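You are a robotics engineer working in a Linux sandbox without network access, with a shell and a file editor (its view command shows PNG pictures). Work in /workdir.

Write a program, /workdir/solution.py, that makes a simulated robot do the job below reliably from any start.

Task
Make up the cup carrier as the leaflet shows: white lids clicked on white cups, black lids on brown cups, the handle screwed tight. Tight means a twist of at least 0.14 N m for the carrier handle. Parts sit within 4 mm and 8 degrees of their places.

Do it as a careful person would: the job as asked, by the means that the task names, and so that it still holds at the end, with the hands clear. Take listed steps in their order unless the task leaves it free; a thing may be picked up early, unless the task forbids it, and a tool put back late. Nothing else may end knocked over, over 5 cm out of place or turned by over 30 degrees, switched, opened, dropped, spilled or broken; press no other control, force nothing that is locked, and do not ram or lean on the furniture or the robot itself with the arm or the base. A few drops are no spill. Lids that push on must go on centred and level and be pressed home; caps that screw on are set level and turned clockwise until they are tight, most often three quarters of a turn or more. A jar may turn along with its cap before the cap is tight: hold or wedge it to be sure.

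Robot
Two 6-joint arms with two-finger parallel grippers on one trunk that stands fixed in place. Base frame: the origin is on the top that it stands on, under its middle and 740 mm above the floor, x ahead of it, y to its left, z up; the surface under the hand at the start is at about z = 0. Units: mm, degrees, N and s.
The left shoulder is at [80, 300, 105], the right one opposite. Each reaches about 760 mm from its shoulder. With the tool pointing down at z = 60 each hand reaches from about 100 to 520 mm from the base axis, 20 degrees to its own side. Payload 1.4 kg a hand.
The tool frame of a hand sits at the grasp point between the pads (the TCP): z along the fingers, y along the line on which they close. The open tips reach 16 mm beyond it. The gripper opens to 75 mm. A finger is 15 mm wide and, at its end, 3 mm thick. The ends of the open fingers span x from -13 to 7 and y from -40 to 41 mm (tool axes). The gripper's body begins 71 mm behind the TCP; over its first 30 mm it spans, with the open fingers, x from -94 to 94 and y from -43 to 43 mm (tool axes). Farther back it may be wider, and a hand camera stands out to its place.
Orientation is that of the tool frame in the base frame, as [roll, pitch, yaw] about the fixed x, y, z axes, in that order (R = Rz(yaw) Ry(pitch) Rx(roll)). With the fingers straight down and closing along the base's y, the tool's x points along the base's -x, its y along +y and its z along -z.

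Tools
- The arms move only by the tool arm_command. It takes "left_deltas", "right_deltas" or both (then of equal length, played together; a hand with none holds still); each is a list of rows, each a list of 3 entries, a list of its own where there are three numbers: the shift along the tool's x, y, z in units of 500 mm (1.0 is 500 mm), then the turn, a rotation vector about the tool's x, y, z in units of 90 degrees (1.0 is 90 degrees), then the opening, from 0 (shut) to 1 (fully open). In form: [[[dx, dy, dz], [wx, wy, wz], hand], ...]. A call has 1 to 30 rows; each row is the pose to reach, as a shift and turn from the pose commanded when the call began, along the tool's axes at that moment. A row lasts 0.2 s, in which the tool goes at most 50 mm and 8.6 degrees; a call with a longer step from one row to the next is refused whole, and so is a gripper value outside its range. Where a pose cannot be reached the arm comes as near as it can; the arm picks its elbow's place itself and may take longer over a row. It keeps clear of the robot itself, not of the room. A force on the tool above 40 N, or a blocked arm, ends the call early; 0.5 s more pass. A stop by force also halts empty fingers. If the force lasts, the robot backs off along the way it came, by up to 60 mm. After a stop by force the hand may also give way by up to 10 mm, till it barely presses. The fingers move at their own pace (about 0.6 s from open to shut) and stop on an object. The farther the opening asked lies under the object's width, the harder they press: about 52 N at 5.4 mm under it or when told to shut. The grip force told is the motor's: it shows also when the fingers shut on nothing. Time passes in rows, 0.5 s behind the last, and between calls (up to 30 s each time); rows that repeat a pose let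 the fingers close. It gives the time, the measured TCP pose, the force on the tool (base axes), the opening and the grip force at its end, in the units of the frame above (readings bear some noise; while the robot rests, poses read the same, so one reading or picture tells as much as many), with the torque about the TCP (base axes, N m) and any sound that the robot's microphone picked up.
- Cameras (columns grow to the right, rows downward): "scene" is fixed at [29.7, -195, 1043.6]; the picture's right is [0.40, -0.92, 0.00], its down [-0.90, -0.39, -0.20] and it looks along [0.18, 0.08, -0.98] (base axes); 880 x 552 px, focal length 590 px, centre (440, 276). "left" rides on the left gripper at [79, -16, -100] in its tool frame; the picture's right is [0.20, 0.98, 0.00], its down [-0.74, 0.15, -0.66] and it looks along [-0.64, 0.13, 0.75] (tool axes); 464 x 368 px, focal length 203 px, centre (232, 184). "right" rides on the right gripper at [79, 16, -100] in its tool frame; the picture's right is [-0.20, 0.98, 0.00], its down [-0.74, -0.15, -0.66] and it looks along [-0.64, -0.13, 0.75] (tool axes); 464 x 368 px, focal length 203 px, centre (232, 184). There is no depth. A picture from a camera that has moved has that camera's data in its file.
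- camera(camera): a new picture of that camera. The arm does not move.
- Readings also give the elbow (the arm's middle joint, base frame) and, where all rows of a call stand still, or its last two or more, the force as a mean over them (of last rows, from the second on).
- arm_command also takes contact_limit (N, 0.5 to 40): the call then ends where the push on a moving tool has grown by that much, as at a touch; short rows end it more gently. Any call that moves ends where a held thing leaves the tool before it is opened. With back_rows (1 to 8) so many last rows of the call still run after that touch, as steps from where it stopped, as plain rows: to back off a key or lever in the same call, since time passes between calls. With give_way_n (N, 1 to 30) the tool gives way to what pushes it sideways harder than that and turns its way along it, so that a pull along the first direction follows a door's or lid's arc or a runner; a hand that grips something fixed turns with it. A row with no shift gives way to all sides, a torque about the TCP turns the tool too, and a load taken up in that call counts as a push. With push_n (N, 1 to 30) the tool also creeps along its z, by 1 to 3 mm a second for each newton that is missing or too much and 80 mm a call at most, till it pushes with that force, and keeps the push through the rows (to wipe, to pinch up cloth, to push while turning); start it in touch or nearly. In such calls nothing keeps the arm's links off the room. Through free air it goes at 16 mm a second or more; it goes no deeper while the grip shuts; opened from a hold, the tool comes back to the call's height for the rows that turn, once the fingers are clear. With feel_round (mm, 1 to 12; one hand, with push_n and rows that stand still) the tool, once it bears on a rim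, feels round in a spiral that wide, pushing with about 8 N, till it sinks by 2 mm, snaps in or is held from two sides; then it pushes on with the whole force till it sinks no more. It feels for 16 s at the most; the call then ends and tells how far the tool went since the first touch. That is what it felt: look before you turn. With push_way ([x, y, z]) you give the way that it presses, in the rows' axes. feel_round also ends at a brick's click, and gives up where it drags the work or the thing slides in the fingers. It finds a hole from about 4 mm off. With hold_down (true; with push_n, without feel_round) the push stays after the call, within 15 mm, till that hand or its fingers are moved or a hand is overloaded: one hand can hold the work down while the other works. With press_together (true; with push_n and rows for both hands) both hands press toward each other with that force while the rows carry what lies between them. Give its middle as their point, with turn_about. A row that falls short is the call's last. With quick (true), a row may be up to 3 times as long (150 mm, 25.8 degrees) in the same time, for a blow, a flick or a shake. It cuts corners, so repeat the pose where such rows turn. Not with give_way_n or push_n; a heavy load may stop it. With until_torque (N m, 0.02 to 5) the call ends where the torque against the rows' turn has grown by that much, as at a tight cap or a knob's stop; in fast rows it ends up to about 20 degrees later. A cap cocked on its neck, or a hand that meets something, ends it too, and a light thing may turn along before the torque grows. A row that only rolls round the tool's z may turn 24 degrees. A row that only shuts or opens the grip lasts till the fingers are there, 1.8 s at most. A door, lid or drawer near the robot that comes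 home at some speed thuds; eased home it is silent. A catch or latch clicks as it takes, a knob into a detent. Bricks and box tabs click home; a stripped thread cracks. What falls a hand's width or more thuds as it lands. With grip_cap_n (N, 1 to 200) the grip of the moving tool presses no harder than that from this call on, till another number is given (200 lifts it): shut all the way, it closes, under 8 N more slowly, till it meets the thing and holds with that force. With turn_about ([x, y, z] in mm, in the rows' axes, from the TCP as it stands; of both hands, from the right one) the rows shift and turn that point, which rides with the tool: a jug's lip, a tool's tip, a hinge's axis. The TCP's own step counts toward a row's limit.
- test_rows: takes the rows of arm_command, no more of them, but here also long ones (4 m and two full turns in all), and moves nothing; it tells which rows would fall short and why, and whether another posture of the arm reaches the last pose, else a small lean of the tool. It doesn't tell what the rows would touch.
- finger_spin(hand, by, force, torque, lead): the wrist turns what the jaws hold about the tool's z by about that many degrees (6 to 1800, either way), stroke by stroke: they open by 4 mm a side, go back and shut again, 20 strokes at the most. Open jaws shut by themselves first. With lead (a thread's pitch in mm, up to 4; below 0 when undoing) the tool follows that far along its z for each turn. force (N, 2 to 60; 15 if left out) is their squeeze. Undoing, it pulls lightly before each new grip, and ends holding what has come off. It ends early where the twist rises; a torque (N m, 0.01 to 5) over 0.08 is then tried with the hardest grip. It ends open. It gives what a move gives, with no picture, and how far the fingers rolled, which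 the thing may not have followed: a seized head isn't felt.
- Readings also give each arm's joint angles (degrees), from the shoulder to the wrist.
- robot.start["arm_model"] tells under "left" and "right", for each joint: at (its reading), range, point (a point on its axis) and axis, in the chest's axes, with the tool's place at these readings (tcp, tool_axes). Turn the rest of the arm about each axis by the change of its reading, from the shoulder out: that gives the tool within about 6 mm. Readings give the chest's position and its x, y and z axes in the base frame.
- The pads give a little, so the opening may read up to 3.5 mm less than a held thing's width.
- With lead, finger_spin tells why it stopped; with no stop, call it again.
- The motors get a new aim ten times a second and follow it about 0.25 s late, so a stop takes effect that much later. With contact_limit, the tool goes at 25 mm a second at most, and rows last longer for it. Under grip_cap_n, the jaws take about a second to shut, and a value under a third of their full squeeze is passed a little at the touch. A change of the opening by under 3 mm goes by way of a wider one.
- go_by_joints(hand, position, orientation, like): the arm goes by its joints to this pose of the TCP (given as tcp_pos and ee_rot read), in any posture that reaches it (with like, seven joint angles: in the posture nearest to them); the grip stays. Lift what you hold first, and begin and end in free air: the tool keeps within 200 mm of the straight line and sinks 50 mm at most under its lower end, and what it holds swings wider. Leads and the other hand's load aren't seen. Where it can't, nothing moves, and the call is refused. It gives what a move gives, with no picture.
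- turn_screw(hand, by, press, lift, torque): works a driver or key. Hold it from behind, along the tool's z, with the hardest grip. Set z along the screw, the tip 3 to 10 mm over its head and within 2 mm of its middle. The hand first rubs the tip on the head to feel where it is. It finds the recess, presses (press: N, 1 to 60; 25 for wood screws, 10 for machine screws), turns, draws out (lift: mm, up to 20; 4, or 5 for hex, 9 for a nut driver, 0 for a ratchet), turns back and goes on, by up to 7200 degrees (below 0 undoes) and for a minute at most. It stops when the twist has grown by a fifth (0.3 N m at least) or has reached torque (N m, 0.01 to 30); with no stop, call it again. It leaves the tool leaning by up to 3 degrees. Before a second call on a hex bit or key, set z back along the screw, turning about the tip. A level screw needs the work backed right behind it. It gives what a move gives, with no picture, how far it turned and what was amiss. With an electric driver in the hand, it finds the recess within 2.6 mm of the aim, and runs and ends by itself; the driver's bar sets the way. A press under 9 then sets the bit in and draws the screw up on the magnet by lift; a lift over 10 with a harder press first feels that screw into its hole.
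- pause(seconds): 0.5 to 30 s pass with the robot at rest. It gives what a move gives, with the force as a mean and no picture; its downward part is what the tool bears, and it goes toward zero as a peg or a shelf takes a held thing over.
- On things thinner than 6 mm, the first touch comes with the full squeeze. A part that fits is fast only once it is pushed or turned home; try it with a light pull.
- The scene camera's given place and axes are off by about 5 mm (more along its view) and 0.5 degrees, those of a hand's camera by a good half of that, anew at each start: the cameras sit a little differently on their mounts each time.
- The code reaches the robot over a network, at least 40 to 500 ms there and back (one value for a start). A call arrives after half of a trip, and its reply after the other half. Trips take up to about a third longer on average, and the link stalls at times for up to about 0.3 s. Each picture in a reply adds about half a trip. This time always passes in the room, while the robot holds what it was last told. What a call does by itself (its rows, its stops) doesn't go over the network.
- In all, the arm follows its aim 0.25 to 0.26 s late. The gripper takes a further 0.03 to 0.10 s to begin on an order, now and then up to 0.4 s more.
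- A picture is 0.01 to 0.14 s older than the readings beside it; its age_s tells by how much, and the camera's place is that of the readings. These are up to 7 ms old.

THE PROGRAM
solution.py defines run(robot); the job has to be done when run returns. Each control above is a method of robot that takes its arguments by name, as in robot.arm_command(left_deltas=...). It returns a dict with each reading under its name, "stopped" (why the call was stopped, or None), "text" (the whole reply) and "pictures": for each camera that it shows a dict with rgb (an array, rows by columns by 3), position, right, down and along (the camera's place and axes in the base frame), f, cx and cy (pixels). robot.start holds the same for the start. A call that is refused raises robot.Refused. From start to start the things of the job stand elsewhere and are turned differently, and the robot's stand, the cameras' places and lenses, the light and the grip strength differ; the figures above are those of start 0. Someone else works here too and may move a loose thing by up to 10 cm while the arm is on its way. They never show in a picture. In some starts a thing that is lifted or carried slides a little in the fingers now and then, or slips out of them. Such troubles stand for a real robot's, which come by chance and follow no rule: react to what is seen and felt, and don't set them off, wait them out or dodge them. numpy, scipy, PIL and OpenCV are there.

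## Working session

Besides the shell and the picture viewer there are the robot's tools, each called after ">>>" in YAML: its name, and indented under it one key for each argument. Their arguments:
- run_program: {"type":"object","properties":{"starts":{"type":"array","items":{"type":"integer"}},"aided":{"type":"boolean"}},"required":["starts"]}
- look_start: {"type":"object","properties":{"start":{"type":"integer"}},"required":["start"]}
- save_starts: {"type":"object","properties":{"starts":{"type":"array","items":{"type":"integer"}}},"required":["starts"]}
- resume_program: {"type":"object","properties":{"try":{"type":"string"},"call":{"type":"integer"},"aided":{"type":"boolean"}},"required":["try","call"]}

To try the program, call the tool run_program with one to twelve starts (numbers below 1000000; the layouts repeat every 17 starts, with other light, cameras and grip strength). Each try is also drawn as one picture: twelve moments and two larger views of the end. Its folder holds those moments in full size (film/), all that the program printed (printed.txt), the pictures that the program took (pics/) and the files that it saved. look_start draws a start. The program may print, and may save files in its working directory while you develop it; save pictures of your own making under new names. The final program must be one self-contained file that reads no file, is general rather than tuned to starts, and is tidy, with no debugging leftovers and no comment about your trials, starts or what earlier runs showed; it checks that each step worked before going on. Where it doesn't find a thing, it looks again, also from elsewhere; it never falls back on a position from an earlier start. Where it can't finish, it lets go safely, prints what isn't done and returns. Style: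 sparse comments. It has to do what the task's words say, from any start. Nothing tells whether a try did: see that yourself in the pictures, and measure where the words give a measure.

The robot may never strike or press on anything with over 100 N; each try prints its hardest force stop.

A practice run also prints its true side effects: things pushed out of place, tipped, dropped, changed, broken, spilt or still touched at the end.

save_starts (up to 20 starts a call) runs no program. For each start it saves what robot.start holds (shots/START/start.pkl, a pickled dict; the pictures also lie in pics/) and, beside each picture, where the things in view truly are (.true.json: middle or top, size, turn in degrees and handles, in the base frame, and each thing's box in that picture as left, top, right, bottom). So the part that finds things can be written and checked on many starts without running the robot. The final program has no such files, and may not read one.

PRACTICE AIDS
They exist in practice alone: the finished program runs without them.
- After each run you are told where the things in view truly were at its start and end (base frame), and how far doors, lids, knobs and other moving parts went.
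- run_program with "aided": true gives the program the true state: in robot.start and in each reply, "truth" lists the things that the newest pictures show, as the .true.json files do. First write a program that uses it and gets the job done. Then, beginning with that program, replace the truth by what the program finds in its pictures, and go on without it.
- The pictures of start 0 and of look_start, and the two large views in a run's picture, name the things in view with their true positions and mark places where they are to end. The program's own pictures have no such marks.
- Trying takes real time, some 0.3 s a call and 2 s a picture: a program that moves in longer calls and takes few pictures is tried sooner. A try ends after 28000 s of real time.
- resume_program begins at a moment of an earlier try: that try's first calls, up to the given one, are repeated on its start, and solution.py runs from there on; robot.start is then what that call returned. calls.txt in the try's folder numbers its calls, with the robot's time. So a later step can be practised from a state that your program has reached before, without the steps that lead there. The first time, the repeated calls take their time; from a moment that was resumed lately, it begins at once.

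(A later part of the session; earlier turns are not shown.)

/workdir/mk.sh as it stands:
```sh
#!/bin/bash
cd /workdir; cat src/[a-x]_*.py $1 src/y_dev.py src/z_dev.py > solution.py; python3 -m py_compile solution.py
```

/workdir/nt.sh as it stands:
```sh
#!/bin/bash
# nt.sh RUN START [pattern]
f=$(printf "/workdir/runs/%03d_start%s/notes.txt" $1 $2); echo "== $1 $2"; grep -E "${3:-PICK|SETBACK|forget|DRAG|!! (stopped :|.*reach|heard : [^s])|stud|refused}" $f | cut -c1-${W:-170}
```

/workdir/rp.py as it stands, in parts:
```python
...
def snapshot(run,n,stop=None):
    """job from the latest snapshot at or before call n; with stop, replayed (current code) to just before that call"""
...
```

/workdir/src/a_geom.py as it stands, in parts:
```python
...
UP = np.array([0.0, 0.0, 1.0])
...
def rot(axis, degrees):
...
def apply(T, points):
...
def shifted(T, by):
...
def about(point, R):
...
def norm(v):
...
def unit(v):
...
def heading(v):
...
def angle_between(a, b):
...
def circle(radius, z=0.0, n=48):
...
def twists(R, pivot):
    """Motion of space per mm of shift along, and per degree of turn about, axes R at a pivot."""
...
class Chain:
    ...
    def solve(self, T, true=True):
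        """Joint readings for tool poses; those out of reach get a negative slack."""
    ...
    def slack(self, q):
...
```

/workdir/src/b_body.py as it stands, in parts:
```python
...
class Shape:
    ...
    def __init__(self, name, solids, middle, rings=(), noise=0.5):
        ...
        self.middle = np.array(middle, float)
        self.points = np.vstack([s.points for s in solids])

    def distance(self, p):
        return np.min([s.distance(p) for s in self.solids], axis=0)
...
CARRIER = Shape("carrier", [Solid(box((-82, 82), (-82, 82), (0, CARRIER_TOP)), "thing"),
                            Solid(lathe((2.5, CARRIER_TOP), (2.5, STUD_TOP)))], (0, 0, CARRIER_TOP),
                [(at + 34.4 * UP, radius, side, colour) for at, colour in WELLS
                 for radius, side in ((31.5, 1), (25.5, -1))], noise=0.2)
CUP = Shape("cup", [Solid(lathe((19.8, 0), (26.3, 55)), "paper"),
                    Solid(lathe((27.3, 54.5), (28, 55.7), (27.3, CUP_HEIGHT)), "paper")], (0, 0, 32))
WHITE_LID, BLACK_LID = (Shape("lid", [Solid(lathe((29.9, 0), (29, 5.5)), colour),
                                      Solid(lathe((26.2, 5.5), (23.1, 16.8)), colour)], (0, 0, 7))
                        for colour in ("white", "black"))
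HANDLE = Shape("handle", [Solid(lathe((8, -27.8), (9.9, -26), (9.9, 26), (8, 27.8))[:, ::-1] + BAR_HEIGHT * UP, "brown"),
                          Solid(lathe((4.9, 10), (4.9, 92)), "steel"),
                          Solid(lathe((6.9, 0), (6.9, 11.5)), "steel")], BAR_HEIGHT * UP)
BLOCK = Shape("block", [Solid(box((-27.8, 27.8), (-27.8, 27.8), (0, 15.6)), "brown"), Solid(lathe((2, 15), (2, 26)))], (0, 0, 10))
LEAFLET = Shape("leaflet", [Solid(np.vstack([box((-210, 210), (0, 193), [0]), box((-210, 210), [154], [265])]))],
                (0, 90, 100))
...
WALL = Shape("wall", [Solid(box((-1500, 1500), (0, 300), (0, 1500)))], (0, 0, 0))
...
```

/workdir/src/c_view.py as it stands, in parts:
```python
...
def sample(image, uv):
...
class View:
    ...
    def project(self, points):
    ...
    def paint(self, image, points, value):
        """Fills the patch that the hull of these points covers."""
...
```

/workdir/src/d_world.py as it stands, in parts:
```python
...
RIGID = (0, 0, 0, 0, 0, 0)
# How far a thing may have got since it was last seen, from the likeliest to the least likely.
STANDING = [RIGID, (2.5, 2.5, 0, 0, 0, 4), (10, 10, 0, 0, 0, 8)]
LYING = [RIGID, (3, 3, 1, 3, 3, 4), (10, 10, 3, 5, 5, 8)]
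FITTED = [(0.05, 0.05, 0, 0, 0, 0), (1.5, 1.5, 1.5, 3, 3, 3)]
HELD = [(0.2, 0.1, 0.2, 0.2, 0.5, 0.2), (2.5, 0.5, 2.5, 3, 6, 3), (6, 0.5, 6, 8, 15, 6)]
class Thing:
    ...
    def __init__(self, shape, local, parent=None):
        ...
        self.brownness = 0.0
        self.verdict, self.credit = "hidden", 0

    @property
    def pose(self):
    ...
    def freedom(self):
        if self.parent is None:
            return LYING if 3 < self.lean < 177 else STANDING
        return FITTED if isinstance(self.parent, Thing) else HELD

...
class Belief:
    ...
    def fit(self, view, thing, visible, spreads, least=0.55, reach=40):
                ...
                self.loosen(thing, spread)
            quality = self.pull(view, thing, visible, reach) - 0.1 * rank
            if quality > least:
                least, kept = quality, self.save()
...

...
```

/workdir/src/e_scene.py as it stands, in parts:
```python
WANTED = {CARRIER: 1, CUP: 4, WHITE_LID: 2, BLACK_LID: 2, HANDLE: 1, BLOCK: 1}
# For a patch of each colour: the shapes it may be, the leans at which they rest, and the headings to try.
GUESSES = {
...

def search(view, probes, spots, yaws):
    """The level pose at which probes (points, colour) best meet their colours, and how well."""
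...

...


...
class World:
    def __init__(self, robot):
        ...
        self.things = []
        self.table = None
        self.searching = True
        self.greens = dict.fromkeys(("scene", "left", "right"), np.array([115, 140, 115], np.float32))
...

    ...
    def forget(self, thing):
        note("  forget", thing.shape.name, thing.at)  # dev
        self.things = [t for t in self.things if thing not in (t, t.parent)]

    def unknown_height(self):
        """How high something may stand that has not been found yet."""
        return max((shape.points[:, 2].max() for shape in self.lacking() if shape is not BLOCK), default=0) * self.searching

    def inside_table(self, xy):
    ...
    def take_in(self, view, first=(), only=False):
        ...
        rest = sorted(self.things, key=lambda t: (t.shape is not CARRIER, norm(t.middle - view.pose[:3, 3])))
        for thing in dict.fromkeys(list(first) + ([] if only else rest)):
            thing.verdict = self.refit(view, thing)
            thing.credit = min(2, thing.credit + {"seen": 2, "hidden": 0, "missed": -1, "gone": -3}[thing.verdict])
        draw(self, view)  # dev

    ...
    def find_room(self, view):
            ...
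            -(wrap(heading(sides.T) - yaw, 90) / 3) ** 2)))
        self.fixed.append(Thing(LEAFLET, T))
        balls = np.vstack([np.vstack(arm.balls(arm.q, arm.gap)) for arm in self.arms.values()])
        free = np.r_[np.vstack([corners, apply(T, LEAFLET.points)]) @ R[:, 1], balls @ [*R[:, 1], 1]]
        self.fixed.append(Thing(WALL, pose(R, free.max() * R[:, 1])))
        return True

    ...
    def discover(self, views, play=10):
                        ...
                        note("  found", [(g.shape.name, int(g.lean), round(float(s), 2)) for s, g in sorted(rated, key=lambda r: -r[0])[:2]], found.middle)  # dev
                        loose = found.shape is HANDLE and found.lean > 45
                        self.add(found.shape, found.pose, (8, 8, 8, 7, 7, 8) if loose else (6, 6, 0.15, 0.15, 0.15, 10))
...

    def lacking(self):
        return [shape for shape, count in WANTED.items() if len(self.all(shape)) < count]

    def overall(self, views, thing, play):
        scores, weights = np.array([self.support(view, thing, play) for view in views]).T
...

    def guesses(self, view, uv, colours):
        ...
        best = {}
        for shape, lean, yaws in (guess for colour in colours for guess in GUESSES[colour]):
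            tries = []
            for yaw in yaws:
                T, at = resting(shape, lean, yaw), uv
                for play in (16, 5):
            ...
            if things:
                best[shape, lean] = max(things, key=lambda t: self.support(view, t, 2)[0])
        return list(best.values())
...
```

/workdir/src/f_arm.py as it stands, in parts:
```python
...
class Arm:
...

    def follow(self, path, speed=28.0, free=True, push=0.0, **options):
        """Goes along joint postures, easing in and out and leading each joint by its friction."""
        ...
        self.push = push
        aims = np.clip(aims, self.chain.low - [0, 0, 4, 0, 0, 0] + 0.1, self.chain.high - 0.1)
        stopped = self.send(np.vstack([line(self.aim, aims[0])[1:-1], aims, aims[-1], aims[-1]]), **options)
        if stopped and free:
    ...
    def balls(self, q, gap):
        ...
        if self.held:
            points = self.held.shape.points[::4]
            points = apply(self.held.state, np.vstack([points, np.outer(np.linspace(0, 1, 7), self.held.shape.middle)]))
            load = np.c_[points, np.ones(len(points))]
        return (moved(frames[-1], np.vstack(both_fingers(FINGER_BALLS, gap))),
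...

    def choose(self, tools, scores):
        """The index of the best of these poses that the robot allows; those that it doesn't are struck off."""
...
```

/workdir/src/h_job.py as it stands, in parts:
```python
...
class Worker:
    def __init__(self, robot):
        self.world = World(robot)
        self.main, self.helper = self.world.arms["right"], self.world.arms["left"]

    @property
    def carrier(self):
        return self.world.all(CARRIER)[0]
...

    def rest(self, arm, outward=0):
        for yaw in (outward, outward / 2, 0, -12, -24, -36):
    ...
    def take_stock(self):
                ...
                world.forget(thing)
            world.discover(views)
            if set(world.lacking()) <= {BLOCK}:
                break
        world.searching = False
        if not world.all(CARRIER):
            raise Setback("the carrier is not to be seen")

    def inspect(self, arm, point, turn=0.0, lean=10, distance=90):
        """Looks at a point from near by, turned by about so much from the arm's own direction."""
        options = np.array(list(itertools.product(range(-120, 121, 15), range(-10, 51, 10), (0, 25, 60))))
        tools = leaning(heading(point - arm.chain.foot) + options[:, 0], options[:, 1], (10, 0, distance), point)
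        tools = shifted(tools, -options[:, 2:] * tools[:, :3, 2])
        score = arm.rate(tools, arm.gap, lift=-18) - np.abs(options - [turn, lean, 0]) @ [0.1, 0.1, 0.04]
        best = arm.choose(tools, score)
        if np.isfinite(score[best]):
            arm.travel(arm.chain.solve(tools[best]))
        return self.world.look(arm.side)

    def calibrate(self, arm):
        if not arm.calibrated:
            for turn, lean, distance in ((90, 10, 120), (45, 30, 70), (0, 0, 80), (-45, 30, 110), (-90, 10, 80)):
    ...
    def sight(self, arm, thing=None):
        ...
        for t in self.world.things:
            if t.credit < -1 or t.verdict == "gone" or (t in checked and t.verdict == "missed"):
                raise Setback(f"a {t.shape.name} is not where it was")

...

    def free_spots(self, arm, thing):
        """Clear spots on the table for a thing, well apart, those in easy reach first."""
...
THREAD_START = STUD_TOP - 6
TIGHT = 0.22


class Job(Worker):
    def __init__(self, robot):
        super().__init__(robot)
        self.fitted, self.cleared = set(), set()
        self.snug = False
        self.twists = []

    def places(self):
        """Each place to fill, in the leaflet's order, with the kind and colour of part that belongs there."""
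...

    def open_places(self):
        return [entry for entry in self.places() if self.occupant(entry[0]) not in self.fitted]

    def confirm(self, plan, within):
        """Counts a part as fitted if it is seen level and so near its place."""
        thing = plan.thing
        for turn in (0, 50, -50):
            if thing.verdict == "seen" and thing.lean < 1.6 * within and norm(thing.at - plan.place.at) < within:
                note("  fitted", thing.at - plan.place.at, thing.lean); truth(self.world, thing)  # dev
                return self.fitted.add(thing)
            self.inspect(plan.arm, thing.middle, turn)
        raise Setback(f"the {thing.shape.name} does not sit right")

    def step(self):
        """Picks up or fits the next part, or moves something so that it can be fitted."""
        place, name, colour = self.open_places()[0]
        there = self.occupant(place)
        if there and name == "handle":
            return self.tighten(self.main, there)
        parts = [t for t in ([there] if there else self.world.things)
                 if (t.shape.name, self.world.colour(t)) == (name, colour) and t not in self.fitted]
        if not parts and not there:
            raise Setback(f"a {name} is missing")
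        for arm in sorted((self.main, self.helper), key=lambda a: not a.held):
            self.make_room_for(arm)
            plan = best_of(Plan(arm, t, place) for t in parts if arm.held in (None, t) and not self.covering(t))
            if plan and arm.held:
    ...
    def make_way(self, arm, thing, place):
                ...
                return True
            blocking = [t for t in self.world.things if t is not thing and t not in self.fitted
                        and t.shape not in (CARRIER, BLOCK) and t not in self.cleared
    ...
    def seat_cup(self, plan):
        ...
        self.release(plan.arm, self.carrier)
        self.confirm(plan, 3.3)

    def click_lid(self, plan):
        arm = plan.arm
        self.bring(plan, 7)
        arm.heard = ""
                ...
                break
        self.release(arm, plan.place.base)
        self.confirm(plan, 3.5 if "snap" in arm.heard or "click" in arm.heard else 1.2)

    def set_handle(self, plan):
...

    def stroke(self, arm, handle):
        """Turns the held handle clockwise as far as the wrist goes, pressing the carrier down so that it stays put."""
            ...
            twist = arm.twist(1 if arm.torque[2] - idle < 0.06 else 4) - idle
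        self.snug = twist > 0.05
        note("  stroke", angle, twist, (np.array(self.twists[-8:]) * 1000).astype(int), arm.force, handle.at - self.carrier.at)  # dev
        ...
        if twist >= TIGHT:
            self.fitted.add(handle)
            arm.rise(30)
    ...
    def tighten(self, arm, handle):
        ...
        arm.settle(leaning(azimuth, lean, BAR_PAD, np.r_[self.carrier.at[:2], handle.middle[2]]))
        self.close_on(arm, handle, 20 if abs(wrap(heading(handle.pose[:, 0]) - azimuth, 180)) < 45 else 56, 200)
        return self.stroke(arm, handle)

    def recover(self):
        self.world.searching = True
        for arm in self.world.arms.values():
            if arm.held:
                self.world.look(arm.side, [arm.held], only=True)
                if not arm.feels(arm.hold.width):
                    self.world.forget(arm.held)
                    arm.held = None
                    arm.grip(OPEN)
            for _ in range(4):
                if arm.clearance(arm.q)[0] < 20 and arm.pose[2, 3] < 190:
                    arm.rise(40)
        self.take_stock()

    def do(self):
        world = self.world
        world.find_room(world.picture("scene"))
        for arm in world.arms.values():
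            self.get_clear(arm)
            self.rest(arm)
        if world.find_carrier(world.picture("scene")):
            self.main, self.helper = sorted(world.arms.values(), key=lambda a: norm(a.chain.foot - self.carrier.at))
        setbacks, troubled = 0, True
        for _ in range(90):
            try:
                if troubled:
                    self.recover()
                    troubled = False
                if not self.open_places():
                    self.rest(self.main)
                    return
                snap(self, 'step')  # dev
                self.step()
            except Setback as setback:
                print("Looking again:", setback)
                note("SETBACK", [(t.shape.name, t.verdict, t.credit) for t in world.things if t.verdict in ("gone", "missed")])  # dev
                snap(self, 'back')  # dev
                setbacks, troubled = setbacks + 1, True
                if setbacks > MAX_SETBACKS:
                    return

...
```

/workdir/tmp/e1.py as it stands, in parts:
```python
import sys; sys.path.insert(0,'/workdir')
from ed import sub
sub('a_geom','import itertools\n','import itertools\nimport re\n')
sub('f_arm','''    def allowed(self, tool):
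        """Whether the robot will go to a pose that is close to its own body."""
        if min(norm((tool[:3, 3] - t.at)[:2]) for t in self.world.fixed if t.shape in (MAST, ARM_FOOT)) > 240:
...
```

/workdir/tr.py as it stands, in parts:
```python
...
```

```bash
cd /workdir; cat > ed.py <<'E'
def sub(f,a,b,n=1):
    f='/workdir/src/'+f+('' if f.endswith('.py') else '.py')
    s=open(f).read(); assert s.count(a)==n,(f,a,s.count(a)); open(f,'w').write(s.replace(a,b))
def between(f,a,b,new):
    """replace from the start of a up to (not including) b; b=None: to the end"""
    f='/workdir/src/'+f+'.py'; s=open(f).read(); assert s.count(a)==1,(a,s.count(a)); i=s.index(a); j=len(s) if b is None else s.index(b,i+1)
    open(f,'w').write(s[:i]+new+s[j:])
E
cp -r src old/src_018; python3 tmp/e1.py; cat > tmp/e2.py <<'E'
import sys; sys.path.insert(0,'/workdir')
from ed import *
sub('d_world','''        self.verdict, self.credit = "hidden", 0
''','''        self.verdict, self.credit, self.alarms = "hidden", 0, 0
        self.fitted = False
''')
sub('e_scene','''        return max((shape.points[:, 2].max() for shape in self.lacking() if shape is not BLOCK), default=0) * self.searching
''','''        return 115 if self.searching and not self.complete() else 0
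''')
sub('e_scene','''    def overall(self''','''    def complete(self):
        return set(self.lacking()) <= {BLOCK}

    def overall(self''')
sub('e_scene','''        for thing in dict.fromkeys(list(first) + ([] if only else rest)):
            thing.verdict = self.refit(view, thing)
            thing.credit''','''        things = dict.fromkeys(list(first) + ([] if only else rest))
        for thing in things:
            thing.verdict = self.refit(view, thing)
        steady = any(t.verdict == "seen" and (t.fitted or t.shape is CARRIER) for t in things)
        for thing in things:
            if thing.fitted and steady and thing.verdict == "missed":
                thing.verdict = "hidden"
            thing.credit''')
sub('h_job','''            if t.credit < -1 or t.verdict == "gone" or (t in checked and t.verdict == "missed"):
                raise''','''            doubted = t.credit < -1 or t.verdict == "gone" or (t in checked and t.verdict == "missed")
            if doubted and (t.alarms < 2 or (t.verdict == "gone" and t is not arm.held)):
                t.alarms += 1
                raise''')
between('h_job','class Job(Worker):','    def places','''class Job(Worker):
    def __init__(self, robot):
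        super().__init__(robot)
        self.cleared = set()
        self.snug = False
        self.twists = []

''')
between('h_job','    def open_places','        for arm in sorted((self.main','''    def open_places(self):
        return [entry for entry in self.places() if not getattr(self.occupant(entry[0]), "fitted", False)]

    def confirm(self, arm, thing, place):
        """Counts a part as fitted if it is seen level and in its place."""
        within = 3.3 if thing.shape is CUP else 1.2
        for turn in (None, 0, 50, -50):
            if turn is not None:
                self.inspect(arm, thing.middle, turn)
            if thing.verdict == "seen" and thing.lean < 1.6 * within and norm(thing.at - place.at) < within:
                note("  fitted", thing.at - place.at, thing.lean); truth(self.world, thing)  # dev
                thing.fitted = True
                break
        return thing.fitted

    def step(self):
        """Picks up or fits the next part, or moves something so that it can be fitted."""
        place, name, colour = self.open_places()[0]
        there = self.occupant(place)
        if there and name == "handle":
            return self.tighten(self.main, there)
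        parts = [t for t in ([there] if there else self.world.things)
                 if (t.shape.name, self.world.colour(t)) == (name, colour) and not t.fitted]
        if not parts and not there:
            raise Setback(f"a {name} is missing")
''')
sub('h_job','if t is not thing and t not in self.fitted','if t is not thing and not t.fitted')
sub('h_job','self.confirm(plan, 3.3)','self.confirm(plan.arm, plan.thing, plan.place)')
sub('h_job','''        self.release(arm, plan.place.base)
        self.confirm(plan, 3.5 if "snap" in arm.heard or "click" in arm.heard else 1.2)
''','''        lid.fitted = ("snap" in arm.heard or "click" in arm.heard) and norm(lid.at - plan.place.at) < 8
        note("  clicked", lid.fitted, lid.at - plan.place.at, push)  # dev
        self.release(arm, plan.place.base)
        if not lid.fitted:
            self.confirm(arm, lid, plan.place)
''')
sub('h_job','''        arm = plan.arm
        self.bring(plan, 7)''','''        arm, lid = plan.arm, plan.thing
        self.bring(plan, 7)''')
sub('h_job','''                self.twists = []
                return self.stroke(arm, handle)''','''                self.twists = []
                return self.stroke(arm, handle, 4)''')
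between('h_job','    def stroke','        self.snug = twist','''    def stroke(self, arm, handle, push):
        """Turns the held handle clockwise as far as the wrist goes, pressing the carrier down to keep it in place."""
        start, axis = arm.pose, self.carrier.at
        angles = np.linspace(0, 180, 28)
        end = angles[arm.farthest(about(axis, rot("z", -angles)) @ start, (handle, self.carrier), 1.6 * push)]
        arm.follow([arm.q], free=False, push=push)
        angle = twist = 0
        while angle < end and twist < TIGHT:
            snug = twist > 0.06 or (self.snug and angle < 15)
            angle = min(end, angle + (3 if snug else 14))
            if arm.glide(about(axis, rot("z", -angle)) @ start, 20, free=False, push=1.6 * push if snug else push):
                break
            self.twists.append(arm.torque[2])
            idle = np.percentile(self.twists, 40) if len(self.twists) > 12 else 0.08
            twist = arm.twist(1 if arm.torque[2] - idle < 0.06 else 4) - idle
''')
sub('h_job','            self.fitted.add(handle)','            handle.fitted = True')
sub('h_job','''56, 200)
        return self.stroke(arm, handle)''','''56, 200)
        return self.stroke(arm, handle, 10)''')
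sub('f_arm','''    def choose(self''','''    def farthest(self, tools, touching, push):
        """The index of the last of these poses to which the arm can go, one after the other, while pushing."""
        count = np.argmin(np.r_[True, np.isfinite(self.rate(tools[1:], OPEN, touching)), False])
        path = self.chain.solve(tools[:count])
        reached = rows_reached(self.ask(self.in_range(path + self.give(path, push))), count)
        self.barred += list(path[reached:])
        return max(reached - 1, 0)

    def choose(self''')
sub('f_arm','''        aims = np.clip(aims, self.chain.low - [0, 0, 4, 0, 0, 0] + 0.1, self.chain.high - 0.1)
''','''        aims = self.in_range(aims)
''')
sub('f_arm','''    def follow(self''','''    def in_range(self, aims):
        return np.clip(aims, self.chain.low - [0, 0, 4, 0, 0, 0] + 0.1, self.chain.high - 0.1)

    def follow(self''')
between('h_job','    def recover',None,'''    def recover(self):
        """Frees the hands and finds out how things stand."""
        self.world.searching = True
        for arm in self.world.arms.values():
            if arm.held:
                arm.grip(0, arm.hold.force)
                if not arm.feels(arm.hold.width):
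                    self.world.forget(arm.held)
                    arm.held = None
            if not arm.held and arm.gap < OPEN - 2:
                arm.grip(OPEN, 10)
            for _ in range(4):
                if arm.clearance(arm.q)[0] < 20 and arm.pose[2, 3] < 190:
                    arm.rise(40)
        self.take_stock()

    def do(self):
        setbacks, troubled = 0, True
        for _ in range(MAX_STEPS):
            try:
                if not self.ready:
                    self.get_ready()
                if troubled:
                    self.recover()
                    troubled = False
                if not self.open_places():
                    self.rest(self.main, -heading(self.carrier.at - self.main.chain.foot) * self.main.chain.signs[0])
                    return self.sight(self.main, self.carrier)
                snap(self, 'step')  # dev
                self.step()
            except (Setback, self.world.robot.Refused) as setback:
                print("Looking again:", setback)
                note("SETBACK", setback, [(t.shape.name, t.verdict, t.credit) for t in self.world.things if t.verdict in ("gone", "missed")])  # dev
                snap(self, 'back')  # dev
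                setbacks, troubled = setbacks + 1, True
                if setbacks > MAX_SETBACKS:
                    break
        return None

    def withdraw(self):
        """Puts down what is still held and takes the hands clear."""
        for arm in (self.main, self.helper):
            with suppress(Setback, self.world.robot.Refused):
                if arm.held:
                    self.relay(arm, arm.held)
            with suppress(Setback, self.world.robot.Refused):
                if arm.held:
                    self.lower_by_feel(arm)
            with suppress(Setback, self.world.robot.Refused):
                self.rest(arm)

    def left_over(self):
        if not self.world.all(CARRIER):
            return ["everything, as the carrier was not found"]
        return [f"{colour} {name}" for _, name, colour in self.open_places()]


def run(robot):
    job = Job(robot)
    job.do()
    job.withdraw()
    print("Not done: " + ", ".join(job.left_over()) if job.left_over() else "The carrier is made up.")
''')
sub('h_job','TIGHT = 0.22\n','TIGHT = 0.22\nMAX_STEPS = 150\nMAX_SETBACKS = 12\n')
sub('a_geom','import re\n','import re\nfrom contextlib import suppress\n')
sub('h_job','''self.world.arms["left"]

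''','''self.world.arms["left"]
        self.ready = False

''')
sub('h_job','''    def rest(self''','''    def get_ready(self):
        """Finds the table and the leaflet, parks the arms, and picks the one nearer to the carrier for the work."""
        world = self.world
        found = world.find_room(world.picture("scene"))
        for arm in world.arms.values():
            self.get_clear(arm)
            self.rest(arm)
        if not found:
            for arm in world.arms.values():
                self.rest(arm, 75)
            world.find_room(world.picture("scene"))
        if world.find_carrier(world.picture("scene")):
            self.main, self.helper = sorted(world.arms.values(), key=lambda a: norm(a.chain.foot - self.carrier.at))
        self.ready = True

    def rest(self''')
sub('h_job','''            if set(world.lacking()) <= {BLOCK}:''','''            if world.complete():''')
sub('e_scene','''        self.fixed.append(Thing(LEAFLET, T))
''','')
sub('e_scene','''        self.fixed.append(Thing(WALL, pose(R, free.max() * R[:, 1])))
''','''        self.fixed[3:] = [Thing(LEAFLET, T), Thing(WALL, pose(R, free.max() * R[:, 1]))]
''')
sub('h_job','''    def free_spots''','''    def lower_by_feel(self, arm):
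        """Lowers the held thing onto a clear spot until it touches, however it lies in the fingers."""
        spot = next(self.free_spots(arm, arm.held), arm.pose[:3, 3] * [1, 1, 0])
        tool = leaning(heading(spot - arm.chain.foot), 25, (0, 0, 20), spot)
        arm.travel(arm.chain.solve(shifted(tool, 130 * UP)))
        arm.glide(tool, 5, free=False, contact_limit=4)
        arm.grip(OPEN, 10)
        self.world.forget(arm.held)
        arm.held = None
        arm.rise(60)

    def free_spots''')
E
python3 tmp/e2.py; ./mk.sh; grep -n "self.fitted" src/*.py
```

```text
src/d_world.py:22:        self.fitted = False
```

```bash
cd /workdir; cat > tmp/e3.py <<'E'
import sys; sys.path.insert(0,'/workdir')
from ed import *
sub('h_job','''                    arm.held = None
            if not arm.held and arm.gap < OPEN - 2:
                arm.grip(OPEN, 10)
''','''                    arm.held = None
                    arm.grip(OPEN, 10)
''')
sub('d_world','''STANDING = [RIGID, (2.5, 2.5, 0, 0, 0, 4), (10, 10, 0, 0, 0, 8)]
LYING = [RIGID, (3, 3, 1, 3, 3, 4), (10, 10, 3, 5, 5, 8)]
''','''ANYHOW = (8, 8, 8, 12, 12, 12)
STANDING = [RIGID, (2.5, 2.5, 0, 0, 0, 4), (10, 10, 0, 0, 0, 8)]
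LYING = [RIGID, (4, 4, 0.3, 0.5, 0.5, 5), ANYHOW]
''')
sub('d_world','''            return LYING if 3 < self.lean < 177 else STANDING
''','''            return LYING if 3 < self.lean < 177 else STANDING + [ANYHOW] * (self.shape not in (CARRIER, BLOCK))
''')
sub('d_world','''- 0.1 * rank
            if quality''','''- min(0.1 * rank, 0.25)
            if quality''')
between('e_scene','# For a patch of each colour','def search','''# For a patch of each colour: the shapes it may be, the lean and roll at which they rest, and the headings to try.
AROUND = range(0, 360, 12)
CUP_GUESSES = [(CUP, 0, 0, [0]), (CUP, 180, 0, [0]), (CUP, 82, 0, range(0, 360, 20))]
GUESSES = {
    "black": [(BLACK_LID, 0, 0, [0]), (BLACK_LID, 180, 0, [0])],
    "white": [(WHITE_LID, 0, 0, [0]), (WHITE_LID, 180, 0, [0]), *CUP_GUESSES],
    "brown": [*CUP_GUESSES, (BLOCK, 0, 0, range(0, 90, 15)), (HANDLE, 0, 0, AROUND[:15]), (HANDLE, 88, 0, AROUND),
              (HANDLE, 77, 90, AROUND)]}


def resting(shape, lean, yaw, roll=0):
    R = rot("z", yaw) @ rot("x", lean) @ rot("z", roll)
    return pose(R, -(shape.points @ R[2]).min() * UP)


def attitudes(shape):
    """Rotations that cover all the ways in which a part can lie."""
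    for lean in np.linspace(0, 180, 9):
        for yaw in np.linspace(0, 360, 2 + int(15 * np.sin(np.radians(lean))))[1:]:
            for roll in range(0, 180, 30) if shape is HANDLE else [0]:
                yield rot("z", yaw) @ rot("x", lean) @ rot("z", roll)


''')
sub('e_scene','''        for shape, lean, yaws in (guess''','''        for shape, lean, roll, yaws in (guess''')
sub('e_scene','resting(shape, lean, yaw), uv','resting(shape, lean, yaw, roll), uv')
sub('e_scene','best[shape, lean] =','best[shape, lean, roll] =')
between('e_scene','''                        loose = found.shape is HANDLE''','    def lacking','''                        self.add(found.shape, found.pose, (6, 6, 0.15, 0.15, 0.15, 10))
        for thing in self.things[known:]:
            if 45 < thing.lean < 135:
                self.belief.loosen(thing, ANYHOW if self.touched_by(thing, 5) else LYING[1])
        for view in views:
            view.pose = view.eye.pose
            self.take_in(view, self.things[known:], only=True)

    def touched_by(self, thing, within):
        points = apply(thing.pose, thing.shape.body)
        return [t for t in self.things if t is not thing and t.distance(points).min() < within]

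    def suspects(self, views, shape):
        """Points near the table or the known things at which the pictures agree on a part's colour."""
        colours = {CUP: ("white", "tan")}.get(shape, [shape.solids[0].colour])
        alike = {HANDLE: ("brown", "paper", "thing", None), BLACK_LID: ("black", None)}.get(shape, ("white", "paper", None))
        spots = grid(10)[self.inside_table(grid(10)) > 10]
        points = np.vstack([np.c_[spots, np.full(len(spots), z)] for z in range(10, 145 if shape is HANDLE else 110, 11)])
        room = np.min([t.distance(points) for t in self.things + self.fixed], axis=0)
        points = points[(room > 2) & (np.minimum(room, points[:, 2]) < max(35, shape.middle[2]))]
        total, count = np.zeros(len(points)), np.ones(len(points))
        for view in views:
            fresh = np.ones_like(view.clear)
            for thing in self.things + self.fixed:
                for solid in (s for s in thing.shape.solids if s.colour in alike):
                    view.paint(fresh, apply(thing.pose, solid.points), 0.4)
            image = fresh * np.max([view.maps[colour] for colour in colours], axis=0)
            shown = self.unhidden(view, Thing(shape, pose()), points)
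            around = circle(5 if shape is HANDLE else 14, n=6) @ view.pose[:3, :3].T
            total[shown] += sample(image, view.project(points[shown, None] + around)).mean(1)
            count += shown
        scores = total / count
        for _ in range(6):
            point = points[scores.argmax()]
            note("   suspect", point, scores.max()) if VERBOSE else None  # dev
            if scores.max() > 0.25:
                yield point
            scores[norm(points - point) < 28] = 0

    def find_tumbled(self, views, shape):
        """Adds a part that has come to rest at any angle, on or against other things, if the pictures show it."""
        tries = []
        for point in self.suspects(views, shape):
            near = sorted((v for v in views if self.unhidden(v, Thing(shape, pose()), point[None])[0]),
                          key=lambda v: norm(v.pose[:3, 3] - point) / v.f)[:4]
            guesses = [Thing(shape, pose(R, point - R @ shape.middle)) for R in attitudes(shape)]
            tries += sorted(((self.overall(near, g, 12), g, near) for g in guesses), key=lambda t: -t[0])[:4]
        thing = self.add(shape, pose())
        least = 0.55
        before = kept = self.belief.save()
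        for rough, guess, near in sorted(tries, key=lambda t: -t[0])[:8]:
            self.put(thing, guess.pose, None, ANYHOW)
            fits = 0
            for view in near:
                view.pose = view.eye.pose
                fits += self.belief.fit(view, thing, lambda: self.visible(view, thing)[:3], [RIGID])
            score = self.overall(views, thing, 2) * (fits > 1)
            note("   tumbled", shape.name, rough, fits, score, thing.middle, thing.lean) if VERBOSE else None  # dev
            if score > least:
                least, kept = score, self.belief.save()
            self.belief.restore(before, views[0])
        self.belief.restore(kept, views[0])
        note("  tumbled", shape.name, kept is not before, least, thing.middle, thing.lean)  # dev
        if kept is before:
            self.things.remove(thing)
        elif thing.lean < 20 and self.all(CARRIER)[0].distance(thing.at) < 5:
            self.put(thing, thing.pose, self.all(CARRIER)[0], FITTED[1])

''')
sub('b_body','''        self.points = np.vstack([s.points for s in solids])
''','''        self.points = np.vstack([s.points for s in solids])
        self.body = np.vstack([self.points[::4], np.outer(np.linspace(0, 1, 7), self.middle)])
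''')
sub('f_arm','''            points = self.held.shape.points[::4]
            points = apply(self.held.state, np.vstack([points, np.outer(np.linspace(0, 1, 7), self.held.shape.middle)]))
''','''            points = apply(self.held.state, self.held.shape.body)
''')
sub('e_scene','''        self.things = [t for t in self.things if thing not in (t, t.parent)]
''','''        self.things = [t for t in self.things if thing not in (t, t.parent)]
        self.lost_at = thing.middle * [1, 1, 0]
''')
sub('e_scene','''        self.table = None
''','''        self.table = self.lost_at = None
''')
between('h_job','''            world.discover(views)
''','    def inspect','''            world.discover(views)
            if world.all(CARRIER) and (lean or world.lost_at is not None):
                self.look_closely(self.main if arm is self.main else None, views)
            if world.complete():
                break
        world.searching = False
        if not world.all(CARRIER):
            raise Setback("the carrier is not to be seen")

    def look_closely(self, arm, views):
        """Looks from several sides at the likeliest spot for each missing part."""
        world = self.world
        for shape in set(world.lacking()) - {BLOCK}:
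            for point in itertools.islice(world.suspects(views, shape), 1 if arm else 0):
                views += [self.inspect(arm, point, turn, 10, 185 - point[2]) for turn in (-80, 0, 80)]
            world.discover(views)
            if shape in world.lacking():
                world.find_tumbled(views, shape)

''')
E
python3 tmp/e3.py; ./mk.sh; sed -n '/def take_stock/,/def look_closely/p' src/h_job.py
```

```text
    def take_stock(self):
        """Looks the whole table over, from more and more places, until every part is found."""
        world = self.world
        for thing in world.things:
            thing.credit = min(thing.credit, 0)
        views, world.searching = [], True
        for arm, lean in ((self.main, 0), (self.main, 18), (self.helper, 0)):
            self.make_room_for(arm)
            self.rest(arm, 75 * (arm is self.main))
            views.append(world.look("scene"))
            if not world.all(CARRIER) or self.carrier.verdict != "seen":
                world.find_carrier(views[-1])
            views += self.sweep(arm, lean)
            if not world.all(CARRIER) or self.carrier.credit < 0:
                any(world.find_carrier(view) for view in views[::-1])
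            for thing in [t for t in world.things if t.credit < 0 and t.shape is not CARRIER and t.freedom is not HELD]:
                world.forget(thing)
            world.discover(views)
            if world.all(CARRIER) and (lean or world.lost_at is not None):
                self.look_closely(self.main if arm is self.main else None, views)
            if world.complete():
                break
        world.searching = False
        if not world.all(CARRIER):
            raise Setback("the carrier is not to be seen")

    def look_closely(self, arm, views):
```

```bash
cd /workdir; grep -h "found" runs/01[5-8]*/notes.txt | python3 -c "
import sys,re,collections
d=collections.defaultdict(list)
for l in sys.stdin:
    m=re.search(r\"found \[\('(\w+)', (\d+), ([\d.]+)\",l)
    if m: d[m[1],m[2]].append(float(m[3]))
for k,v in d.items(): print(k,len(v),sorted(v)[:14])"
```

```text
('block', '0') 23 [0.61, 0.61, 0.7, 0.71, 0.72, 0.73, 0.73, 0.75, 0.76, 0.76, 0.77, 0.77, 0.77, 0.77]
('lid', '0') 97 [0.68, 0.7, 0.7, 0.77, 0.77, 0.82, 0.82, 0.82, 0.82, 0.83, 0.83, 0.84, 0.84, 0.84]
('cup', '0') 99 [0.55, 0.57, 0.58, 0.58, 0.62, 0.65, 0.66, 0.69, 0.76, 0.78, 0.78, 0.78, 0.79, 0.81]
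('handle', '0') 17 [0.82, 0.82, 0.82, 0.84, 0.84, 0.84, 0.84, 0.85, 0.86, 0.87, 0.88, 0.9, 0.91, 0.91]
('handle', '88') 14 [0.55, 0.57, 0.58, 0.6, 0.78, 0.81, 0.81, 0.81, 0.82, 0.83, 0.83, 0.84, 0.84, 0.86]
('cup', '82') 1 [0.57]
```

```bash
cd /workdir; cat > tmp/e4.py <<'E'
import sys; sys.path.insert(0,'/workdir')
from ed import *
sub('h_job','''            if world.all(CARRIER) and (lean or world.lost_at is not None):
                self.look_closely(self.main if arm is self.main else None, views)
''','''            if lean and world.all(CARRIER):
                self.look_closely(arm, views)
''')
sub('h_job','1 if arm else 0','1')
sub('h_job','185 - point[2])','max(90, 175 - point[2]))')
sub('e_scene','''        self.lost_at = thing.middle * [1, 1, 0]
''','')
sub('e_scene','self.table = self.lost_at = None','self.table = None')
sub('e_scene','''            self.take_in(view, self.things[known:], only=True)
''','''            self.take_in(view, self.things[known:], only=True)
        note("  verified", [(t.shape.name, int(t.lean), t.credit, round(float(self.overall(views, t, 2)), 2)) for t in self.things[known:]]) if self.things[known:] else 0  # dev
''')
E
python3 tmp/e4.py; cat > tmp/acc.py <<'E'


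_step = Job.step
_ACC = {}
def _accident_step(self):
    if not _ACC:
        _ACC['rng'] = np.random.default_rng(int(self.world.robot.start['pictures']['scene']['rgb'].sum()) + 1)
        _ACC['due'] = {int(_ACC['rng'].integers(6, 10)), int(_ACC['rng'].integers(2, 6))} | ({1} if _ACC['rng'].random() < 0.4 else set())
    rng, arm, n = _ACC['rng'], self.main, len(self.open_places())
    if arm.held and n in _ACC['due'] and arm.held.shape.name == self.open_places()[0][1]:
        _ACC['due'].remove(n)
        way = (self.carrier.at - arm.held.middle) * [1, 1, 0]
        for _ in range(200):
            T = shifted(arm.pose, unit(way) * rng.uniform(20, min(norm(way), 220)) + rng.uniform(0, 80) * UP) @ pose(rot('y', rng.uniform(-45, 45)) @ rot('x', rng.uniform(-20, 20)))
            q = arm.chain.solve(T)
            if arm.chain.slack(q) > 3 and arm.clearance(q)[0] > 25 and arm.allowed(T):
                arm.travel(q)
                note('ACCIDENT', arm.held.shape.name, arm.held.middle, arm.held.lean)
                arm.grip(OPEN)
                raise Setback('test drop')
    return _step(self)
Job.step = _accident_step
E
./mk.sh; cat > tmp/t2.py <<'E'
exec(open('/workdir/rp.py').read())
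import time
def fake(s,p): print('  ->',p.arm.side,p.thing.shape.name,'w',p.grip.width,'lean',round(angle_between((p.thing.pose@p.hold)[:3,2],-UP)),'hold',p.hold[:3,3],'to',p.place.at,round(angle_between(p.facing[:3,2],-UP)),'att',round(angle_between(p.goal[:3,2],UP)),round(p.score,1))
Job.set_down=Job.pick=Job.seat_cup=Job.click_lid=Job.set_handle=fake; Job.make_room_for=lambda s,a:None
def tryit(j):
    t=time.time()
    try: j.step()
    except Setback as e: print('  ',e)
    print('   t',round(time.time()-t))
def up(j):
    for t in j.world.things:
        if not hasattr(t,'fitted'): t.fitted=t in j.fitted; t.alarms=0
    return j
if __name__=='__main__':
  for a in sys.argv[1:]:
    r,s,n=map(int,a.split('_')); print(a); tryit(up(snapshot((r,s),n)))
E
python3 tmp/t2.py 18_11_280 18_11_359 18_6_302 18_6_333 18_13_345 18_13_308 18_4_318 18_4_30 18_11_179 18_11_246
```

```text
18_11_280
  -> right handle w 10 lean 15 hold [-5.39 10.27 27.07] to [ 408.04 -453.33   21.17] 15 att 90 -36.6
   t 16
18_11_359
  -> right handle w 10 lean 15 hold [-3.42 10.8  63.95] to [ 325.82 -217.58   42.45] 71 att 0 -25.9
   t 1
18_6_302
  -> right handle w 20 lean 35 hold [-26.08   9.67 100.57] to [ 388.22 -432.96    6.89] 35 att 87 -35.3
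   t 11
18_6_333
  -> right handle w 56 lean 27 hold [  0.     9.09 105.25] to [ 315.65 -249.07   42.31] 60 att 0 -16.6
   t 1
18_13_345
  -> right handle w 56 lean 33 hold [  0.     8.6  106.02] to [ 305.46 -260.49   42.32] 55 att 0 -22.8
   t 1
18_13_308
  -> right handle w 20 lean 70 hold [  4.1   -0.   100.43] to [ 305.37 -260.27   42.32] 70 att 0 -17.2
   t 0
18_4_318
  -> right handle w 56 lean 60 hold [  0.     9.09 105.25] to [ 337.03 -158.55   42.4 ] 60 att 0 -13.8
   t 0
18_4_30
  -> right cup w 54.0 lean 10 hold [-0.87  1.01 57.3 ] to [ 346.66 -101.13    6.06] 10 att 0 -6.2
   t 0
18_11_179
  -> right lid w 60 lean 15 hold [-1.38  3.07 17.87] to [ 266.84 -218.49   58.07] 15 att 0 -7.6
   t 1
18_11_246
  -> right lid w 60 lean 10 hold [-2.23 -0.34 17.64] to [ 323.83 -158.83   58.08] 10 att 0 -8.2
   t 0
```

>>> run_program:
  starts: [11,12,6,28,23]
  aided: true

```text
start 11: the program ran to its end; ended at 1220 s after 648 calls; force stops 0; side effects: none; picture: runs/019_start11/film.png
truly, at the start (base frame, mm): cup carrier middle [323.0, -219.0, 24.0], turned -44.0 degrees; tasting cup middle [148.0, -188.0, 29.0], turned -177.0 degrees; tasting cup middle [428.0, -123.0, 29.0], turned 133.0 degrees; tasting cup middle [183.0, -80.0, 29.0], turned -40.0 degrees; tasting cup middle [266.0, 72.0, 29.0], turned 61.0 degrees; sip lid middle [551.0, -251.0, 9.0], turned 55.0 degrees; sip lid middle [420.0, -345.0, 9.0], turned -7.0 degrees; sip lid middle [428.0, -464.0, 9.0], turned -175.0 degrees; sip lid middle [489.0, -313.0, 9.0], turned -47.0 degrees; carrier handle middle [412.0, -356.0, 22.0], turned 9.0 degrees; leaflet middle [586.0, -36.0, 133.0], turned -52.0 degrees
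truly, at the end (base frame, mm): cup carrier middle [335.0, -240.0, 24.0], turned -45.0 degrees; tasting cup middle [393.0, -239.0, 35.0], turned -135.0 degrees; tasting cup middle [334.0, -297.0, 35.0], turned 100.0 degrees; tasting cup middle [275.0, -240.0, 35.0], turned -87.0 degrees; tasting cup middle [336.0, -181.0, 35.0], turned 1.0 degrees; sip lid middle [393.0, -239.0, 67.0], turned 37.0 degrees; sip lid middle [346.0, -82.0, 9.0], turned -45.0 degrees; sip lid middle [275.0, -240.0, 67.0], turned -109.0 degrees; sip lid middle [381.0, -111.0, 18.0], turned -98.0 degrees; carrier handle middle [359.0, -485.0, 9.0], turned 123.0 degrees; peg block middle [583.0, -463.0, 13.0], turned -45.0 degrees; leaflet middle [586.0, -36.0, 133.0], turned -52.0 degrees
Looking again: the right arm stopped: stopped in row 6 (right hand): the held thing left the tool; the commanded pose is now the measured one
Looking again: a handle is not where it was
Looking again: a lid is not where it was
Looking again: the fingers missed the lid
Looking again: the fingers missed the lid
Looking again: a lid is not where it was
Looking again: the fingers missed the lid
Looking again: the fingers missed the lid
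Looking again: the fingers missed the lid
Looking again: the fingers missed the lid
Looking again: the fingers missed the lid
Looking again: there is no way to take the lid
Looking again: there is no way to take the lid
Not done: black lid, black lid, brown handle
cpu 125

start 12: the program ran to its end; ended at 1018 s after 555 calls; force stops 0; side effects: none; picture: runs/019_start12/film.png
truly, at the start (base frame, mm): cup carrier middle [376.0, -158.0, 24.0], turned -145.0 degrees; tasting cup middle [142.0, -171.0, 29.0], turned -42.0 degrees; tasting cup middle [202.0, -65.0, 29.0], turned -137.0 degrees; tasting cup middle [160.0, 25.0, 29.0], turned -111.0 degrees; tasting cup middle [87.0, -92.0, 29.0], turned -6.0 degrees; sip lid middle [490.0, -299.0, 9.0], turned 129.0 degrees; sip lid middle [203.0, -399.0, 9.0], turned -130.0 degrees; sip lid middle [220.0, -264.0, 9.0], turned -25.0 degrees; sip lid middle [612.0, -186.0, 9.0], turned -141.0 degrees; carrier handle middle [386.0, -335.0, 55.0], turned -143.0 degrees; peg block middle [548.0, -428.0, 13.0], turned -45.0 degrees; leaflet middle [458.0, 94.0, 133.0], turned -44.0 degrees
truly, at the end (base frame, mm): cup carrier middle [379.0, -155.0, 24.0], turned -149.0 degrees; tasting cup middle [366.0, -212.0, 35.0], turned -52.0 degrees; tasting cup middle [435.0, -170.0, 35.0], turned 168.0 degrees; tasting cup middle [393.0, -99.0, 35.0], turned -172.0 degrees; tasting cup middle [323.0, -141.0, 35.0], turned -62.0 degrees; sip lid middle [366.0, -212.0, 67.0], turned 144.0 degrees; sip lid middle [435.0, -170.0, 67.0], turned -63.0 degrees; sip lid middle [393.0, -99.0, 67.0], turned 76.0 degrees; sip lid middle [323.0, -141.0, 67.0], turned -175.0 degrees; carrier handle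 middle [379.0, -155.0, 94.0], turned -140.0 degrees; leaflet middle [458.0, 94.0, 133.0], turned -44.0 degrees; peg block middle [548.0, -428.0, 13.0], turned -45.0 degrees
The carrier is made up.
cpu 43

start 6: the program ran to its end; ended at 1047 s after 591 calls; force stops 0; side effects: none; picture: runs/019_start6/film.png
truly, at the start (base frame, mm): cup carrier middle [283.0, -290.0, 24.0], turned 79.0 degrees; tasting cup middle [351.0, -100.0, 29.0], turned -27.0 degrees; tasting cup middle [235.0, -12.0, 29.0], turned -173.0 degrees; tasting cup middle [221.0, -126.0, 29.0], turned -40.0 degrees; tasting cup middle [127.0, 35.0, 29.0], turned 170.0 degrees; sip lid middle [436.0, -155.0, 9.0], turned 172.0 degrees; sip lid middle [491.0, -243.0, 9.0], turned 62.0 degrees; sip lid middle [548.0, -501.0, 9.0], turned 44.0 degrees; sip lid middle [443.0, -416.0, 9.0], turned 141.0 degrees; carrier handle middle [579.0, -567.0, 9.0], turned -9.0 degrees; peg block middle [619.0, -428.0, 13.0], turned -45.0 degrees; leaflet middle [539.0, 70.0, 133.0], turned -51.0 degrees
truly, at the end (base frame, mm): cup carrier middle [283.0, -288.0, 24.0], turned 76.0 degrees; tasting cup middle [314.0, -339.0, 35.0], turned -54.0 degrees; tasting cup middle [334.0, -258.0, 35.0], turned 170.0 degrees; tasting cup middle [254.0, -237.0, 35.0], turned -122.0 degrees; tasting cup middle [233.0, -319.0, 35.0], turned 54.0 degrees; sip lid middle [254.0, -237.0, 67.0], turned -169.0 degrees; sip lid middle [334.0, -258.0, 67.0], turned 105.0 degrees; sip lid middle [314.0, -339.0, 67.0], turned 78.0 degrees; sip lid middle [233.0, -319.0, 67.0], turned 82.0 degrees; carrier handle middle [283.0, -288.0, 94.0], turned 117.0 degrees; leaflet middle [539.0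, 70.0, 133.0], turned -51.0 degrees; peg block middle [619.0, -428.0, 13.0], turned -45.0 degrees
The carrier is made up.
cpu 59

start 28: the program ran to its end; ended at 1505 s after 798 calls; force stops 0; side effects: none; picture: runs/019_start28/film.png
truly, at the start (base frame, mm): cup carrier middle [323.0, -219.0, 24.0], turned -44.0 degrees; tasting cup middle [148.0, -188.0, 29.0], turned -177.0 degrees; tasting cup middle [428.0, -123.0, 29.0], turned 133.0 degrees; tasting cup middle [183.0, -80.0, 29.0], turned -40.0 degrees; tasting cup middle [266.0, 72.0, 29.0], turned 61.0 degrees; sip lid middle [551.0, -251.0, 9.0], turned 55.0 degrees; sip lid middle [420.0, -345.0, 9.0], turned -7.0 degrees; sip lid middle [428.0, -464.0, 9.0], turned -175.0 degrees; sip lid middle [489.0, -313.0, 9.0], turned -47.0 degrees; carrier handle middle [412.0, -356.0, 22.0], turned 9.0 degrees; peg block middle [583.0, -463.0, 13.0], turned -45.0 degrees; leaflet middle [586.0, -36.0, 133.0], turned -52.0 degrees
truly, at the end (base frame, mm): cup carrier middle [326.0, -220.0, 24.0], turned -46.0 degrees; tasting cup middle [269.0, -219.0, 35.0], turned -173.0 degrees; tasting cup middle [324.0, -278.0, 35.0], turned 103.0 degrees; tasting cup middle [385.0, -221.0, 35.0], turned 4.0 degrees; tasting cup middle [326.0, -161.0, 35.0], turned 6.0 degrees; sip lid middle [385.0, -221.0, 67.0], turned 24.0 degrees; sip lid middle [324.0, -278.0, 67.0], turned -18.0 degrees; sip lid middle [269.0, -219.0, 67.0], turned -132.0 degrees; sip lid middle [326.0, -161.0, 67.0], turned -67.0 degrees; carrier handle middle [326.0, -220.0, 94.0], turned -60.0 degrees; peg block middle [583.0, -463.0, 13.0], turned -45.0 degrees; leaflet middle [586.0, -36.0, 133.0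], turned -52.0 degrees
Looking again: a cup is not where it was
Looking again: a handle is not where it was
Looking again: a handle is not where it was
Looking again: the fingers missed the handle
Looking again: a handle is not where it was
Looking again: a handle is not where it was
The carrier is made up.
cpu 231

start 23: the program ran to its end; ended at 1034 s after 614 calls; force stops 0; side effects: none; picture: runs/019_start23/film.png
truly, at the start (base frame, mm): cup carrier middle [283.0, -290.0, 24.0], turned 79.0 degrees; tasting cup middle [351.0, -100.0, 29.0], turned -27.0 degrees; tasting cup middle [235.0, -12.0, 29.0], turned -173.0 degrees; tasting cup middle [221.0, -126.0, 29.0], turned -40.0 degrees; tasting cup middle [127.0, 35.0, 29.0], turned 170.0 degrees; sip lid middle [436.0, -155.0, 9.0], turned 172.0 degrees; sip lid middle [491.0, -243.0, 9.0], turned 62.0 degrees; sip lid middle [548.0, -501.0, 9.0], turned 44.0 degrees; sip lid middle [443.0, -416.0, 9.0], turned 141.0 degrees; carrier handle middle [579.0, -567.0, 9.0], turned -9.0 degrees; peg block middle [619.0, -428.0, 13.0], turned -45.0 degrees; leaflet middle [539.0, 70.0, 133.0], turned -51.0 degrees
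truly, at the end (base frame, mm): cup carrier middle [287.0, -286.0, 24.0], turned 77.0 degrees; tasting cup middle [257.0, -236.0, 35.0], turned -56.0 degrees; tasting cup middle [335.0, -256.0, 35.0], turned 169.0 degrees; tasting cup middle [318.0, -335.0, 35.0], turned -122.0 degrees; tasting cup middle [236.0, -316.0, 35.0], turned 47.0 degrees; sip lid middle [257.0, -236.0, 67.0], turned 166.0 degrees; sip lid middle [236.0, -316.0, 67.0], turned -33.0 degrees; sip lid middle [318.0, -335.0, 67.0], turned 19.0 degrees; sip lid middle [335.0, -256.0, 67.0], turned 149.0 degrees; carrier handle middle [287.0, -286.0, 94.0], turned 118.0 degrees; leaflet middle [539.0, 70.0, 133.0], turned -51.0 degrees; peg block middle [619.0, -428.0, 13.0], turned -45.0 degrees
Looking again: a cup is not where it was
The carrier is made up.
cpu 61
```

```bash
cd /workdir; W=170 ./nt.sh 19 11 "PICK|SETBACK|forget|verified|tumbled|closed" | tail -n +14; python3 tr.py 19_11 "cup carrier" | head
```

```text
[199]   closed 59.8 15.8
[217] PICK right lid black [ 492.3 -309.7   -0.1] 0.04 w 60 lean 9.96 -8.15
[228]   closed 59.8 17.4
[233] SETBACK the right arm stopped: stopped in row 6 (right hand): the held thing left the tool; the commanded pose is now the measured one []
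[236]   forget lid [ 324.6 -159.    96.2]
[273]   verified [('lid', 179, 2, 0.65)]
[286] PICK right handle brown [ 424.  -407.7   21.8] 89.9 w 10 lean 15.0 -36.67
[296]   closed 8.5 59.1
[316] SETBACK a handle is not where it was [('handle', 'missed', 1)]
[333] PICK right lid black [ 426.5 -343.5   -0.1] 0.11 w 60 lean 9.89 -8.15
[344]   closed 59.5 17.0
[369] SETBACK a lid is not where it was [('lid', 'missed', 1), ('lid', 'missed', -1)]
[386]   forget lid [ 374.2 -133.1   16.8]
[386]   verified [('lid', 179, 2, 0.6)]
[387] PICK right lid black [ 314.3 -190.4   45.2] 4.06 w 60 lean 28.58 -14.01
[403]   closed 42.3 16.0
[404] SETBACK the fingers missed the lid []
[422] PICK right lid black [ 322.  -184.5   41.9] 6.44 w 60 lean 16.44 -15.63
[433]   closed 41.6 15.7
[434] SETBACK the fingers missed the lid []
[453] PICK right lid black [ 330.7 -182.5   39.5] 10.69 w 60 lean 4.31 -17.06
[456] SETBACK a lid is not where it was [('lid', 'missed', 1)]
[474] PICK right lid black [ 330.7 -182.5   39.6] 10.68 w 60 lean 4.32 -17.12
[484]   closed 42.1 16.3
[485] SETBACK the fingers missed the lid [('lid', 'missed', 0)]
[503] PICK right lid black [ 331.3 -182.4   39.8] 10.75 w 60 lean 4.25 -17.39
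[514]   closed 41.4 16.1
[515] SETBACK the fingers missed the lid []
[533] PICK right lid black [ 338.9 -179.1   35.7] 12.6 w 60 lean 12.4 -26.19
[546]   closed 42.0 16.5
[547] SETBACK the fingers missed the lid []
[565] PICK right lid black [ 337.8 -179.9   35.6] 15.01 w 60 lean 9.99 -26.4
[577]   closed 41.6 16.2
[578] SETBACK the fingers missed the lid []
[596] PICK right lid black [ 340.2 -178.4   35.4] 14.69 w 60 lean 10.31 -27.75
[609]   closed 41.6 16.3
[610] SETBACK the fingers missed the lid []
[630] SETBACK there is no way to take the lid []
[647] SETBACK there is no way to take the lid []
0 [323.0, -219.0, 24.0] {'yaw': -44.0, 'tilt': 0, 'foot_top_z': [0.0, 48.0]}
362 [321.0, -236.0, 24.0] {'yaw': -43.0, 'tilt': 0, 'foot_top_z': [0.0, 48.0]}
363 [322.0, -245.0, 24.0] {'yaw': -42.0, 'tilt': 0, 'foot_top_z': [0.0, 48.0]}
365 [321.0, -247.0, 24.0] {'yaw': -42.0, 'tilt': 0, 'foot_top_z': [0.0, 48.0]}
430 [322.0, -247.0, 24.0] {'yaw': -43.0, 'tilt': 0, 'foot_top_z': [0.0, 48.0]}
434 [328.0, -245.0, 24.0] {'yaw': -43.0, 'tilt': 0, 'foot_top_z': [0.0, 48.0]}
512 [329.0, -245.0, 24.0] {'yaw': -44.0, 'tilt': 0, 'foot_top_z': [0.0, 48.0]}
515 [333.0, -241.0, 24.0] {'yaw': -44.0, 'tilt': 0, 'foot_top_z': [0.0, 48.0]}
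607 [335.0, -240.0, 24.0] {'yaw': -45.0, 'tilt': 0, 'foot_top_z': [0.0, 48.0]}
```

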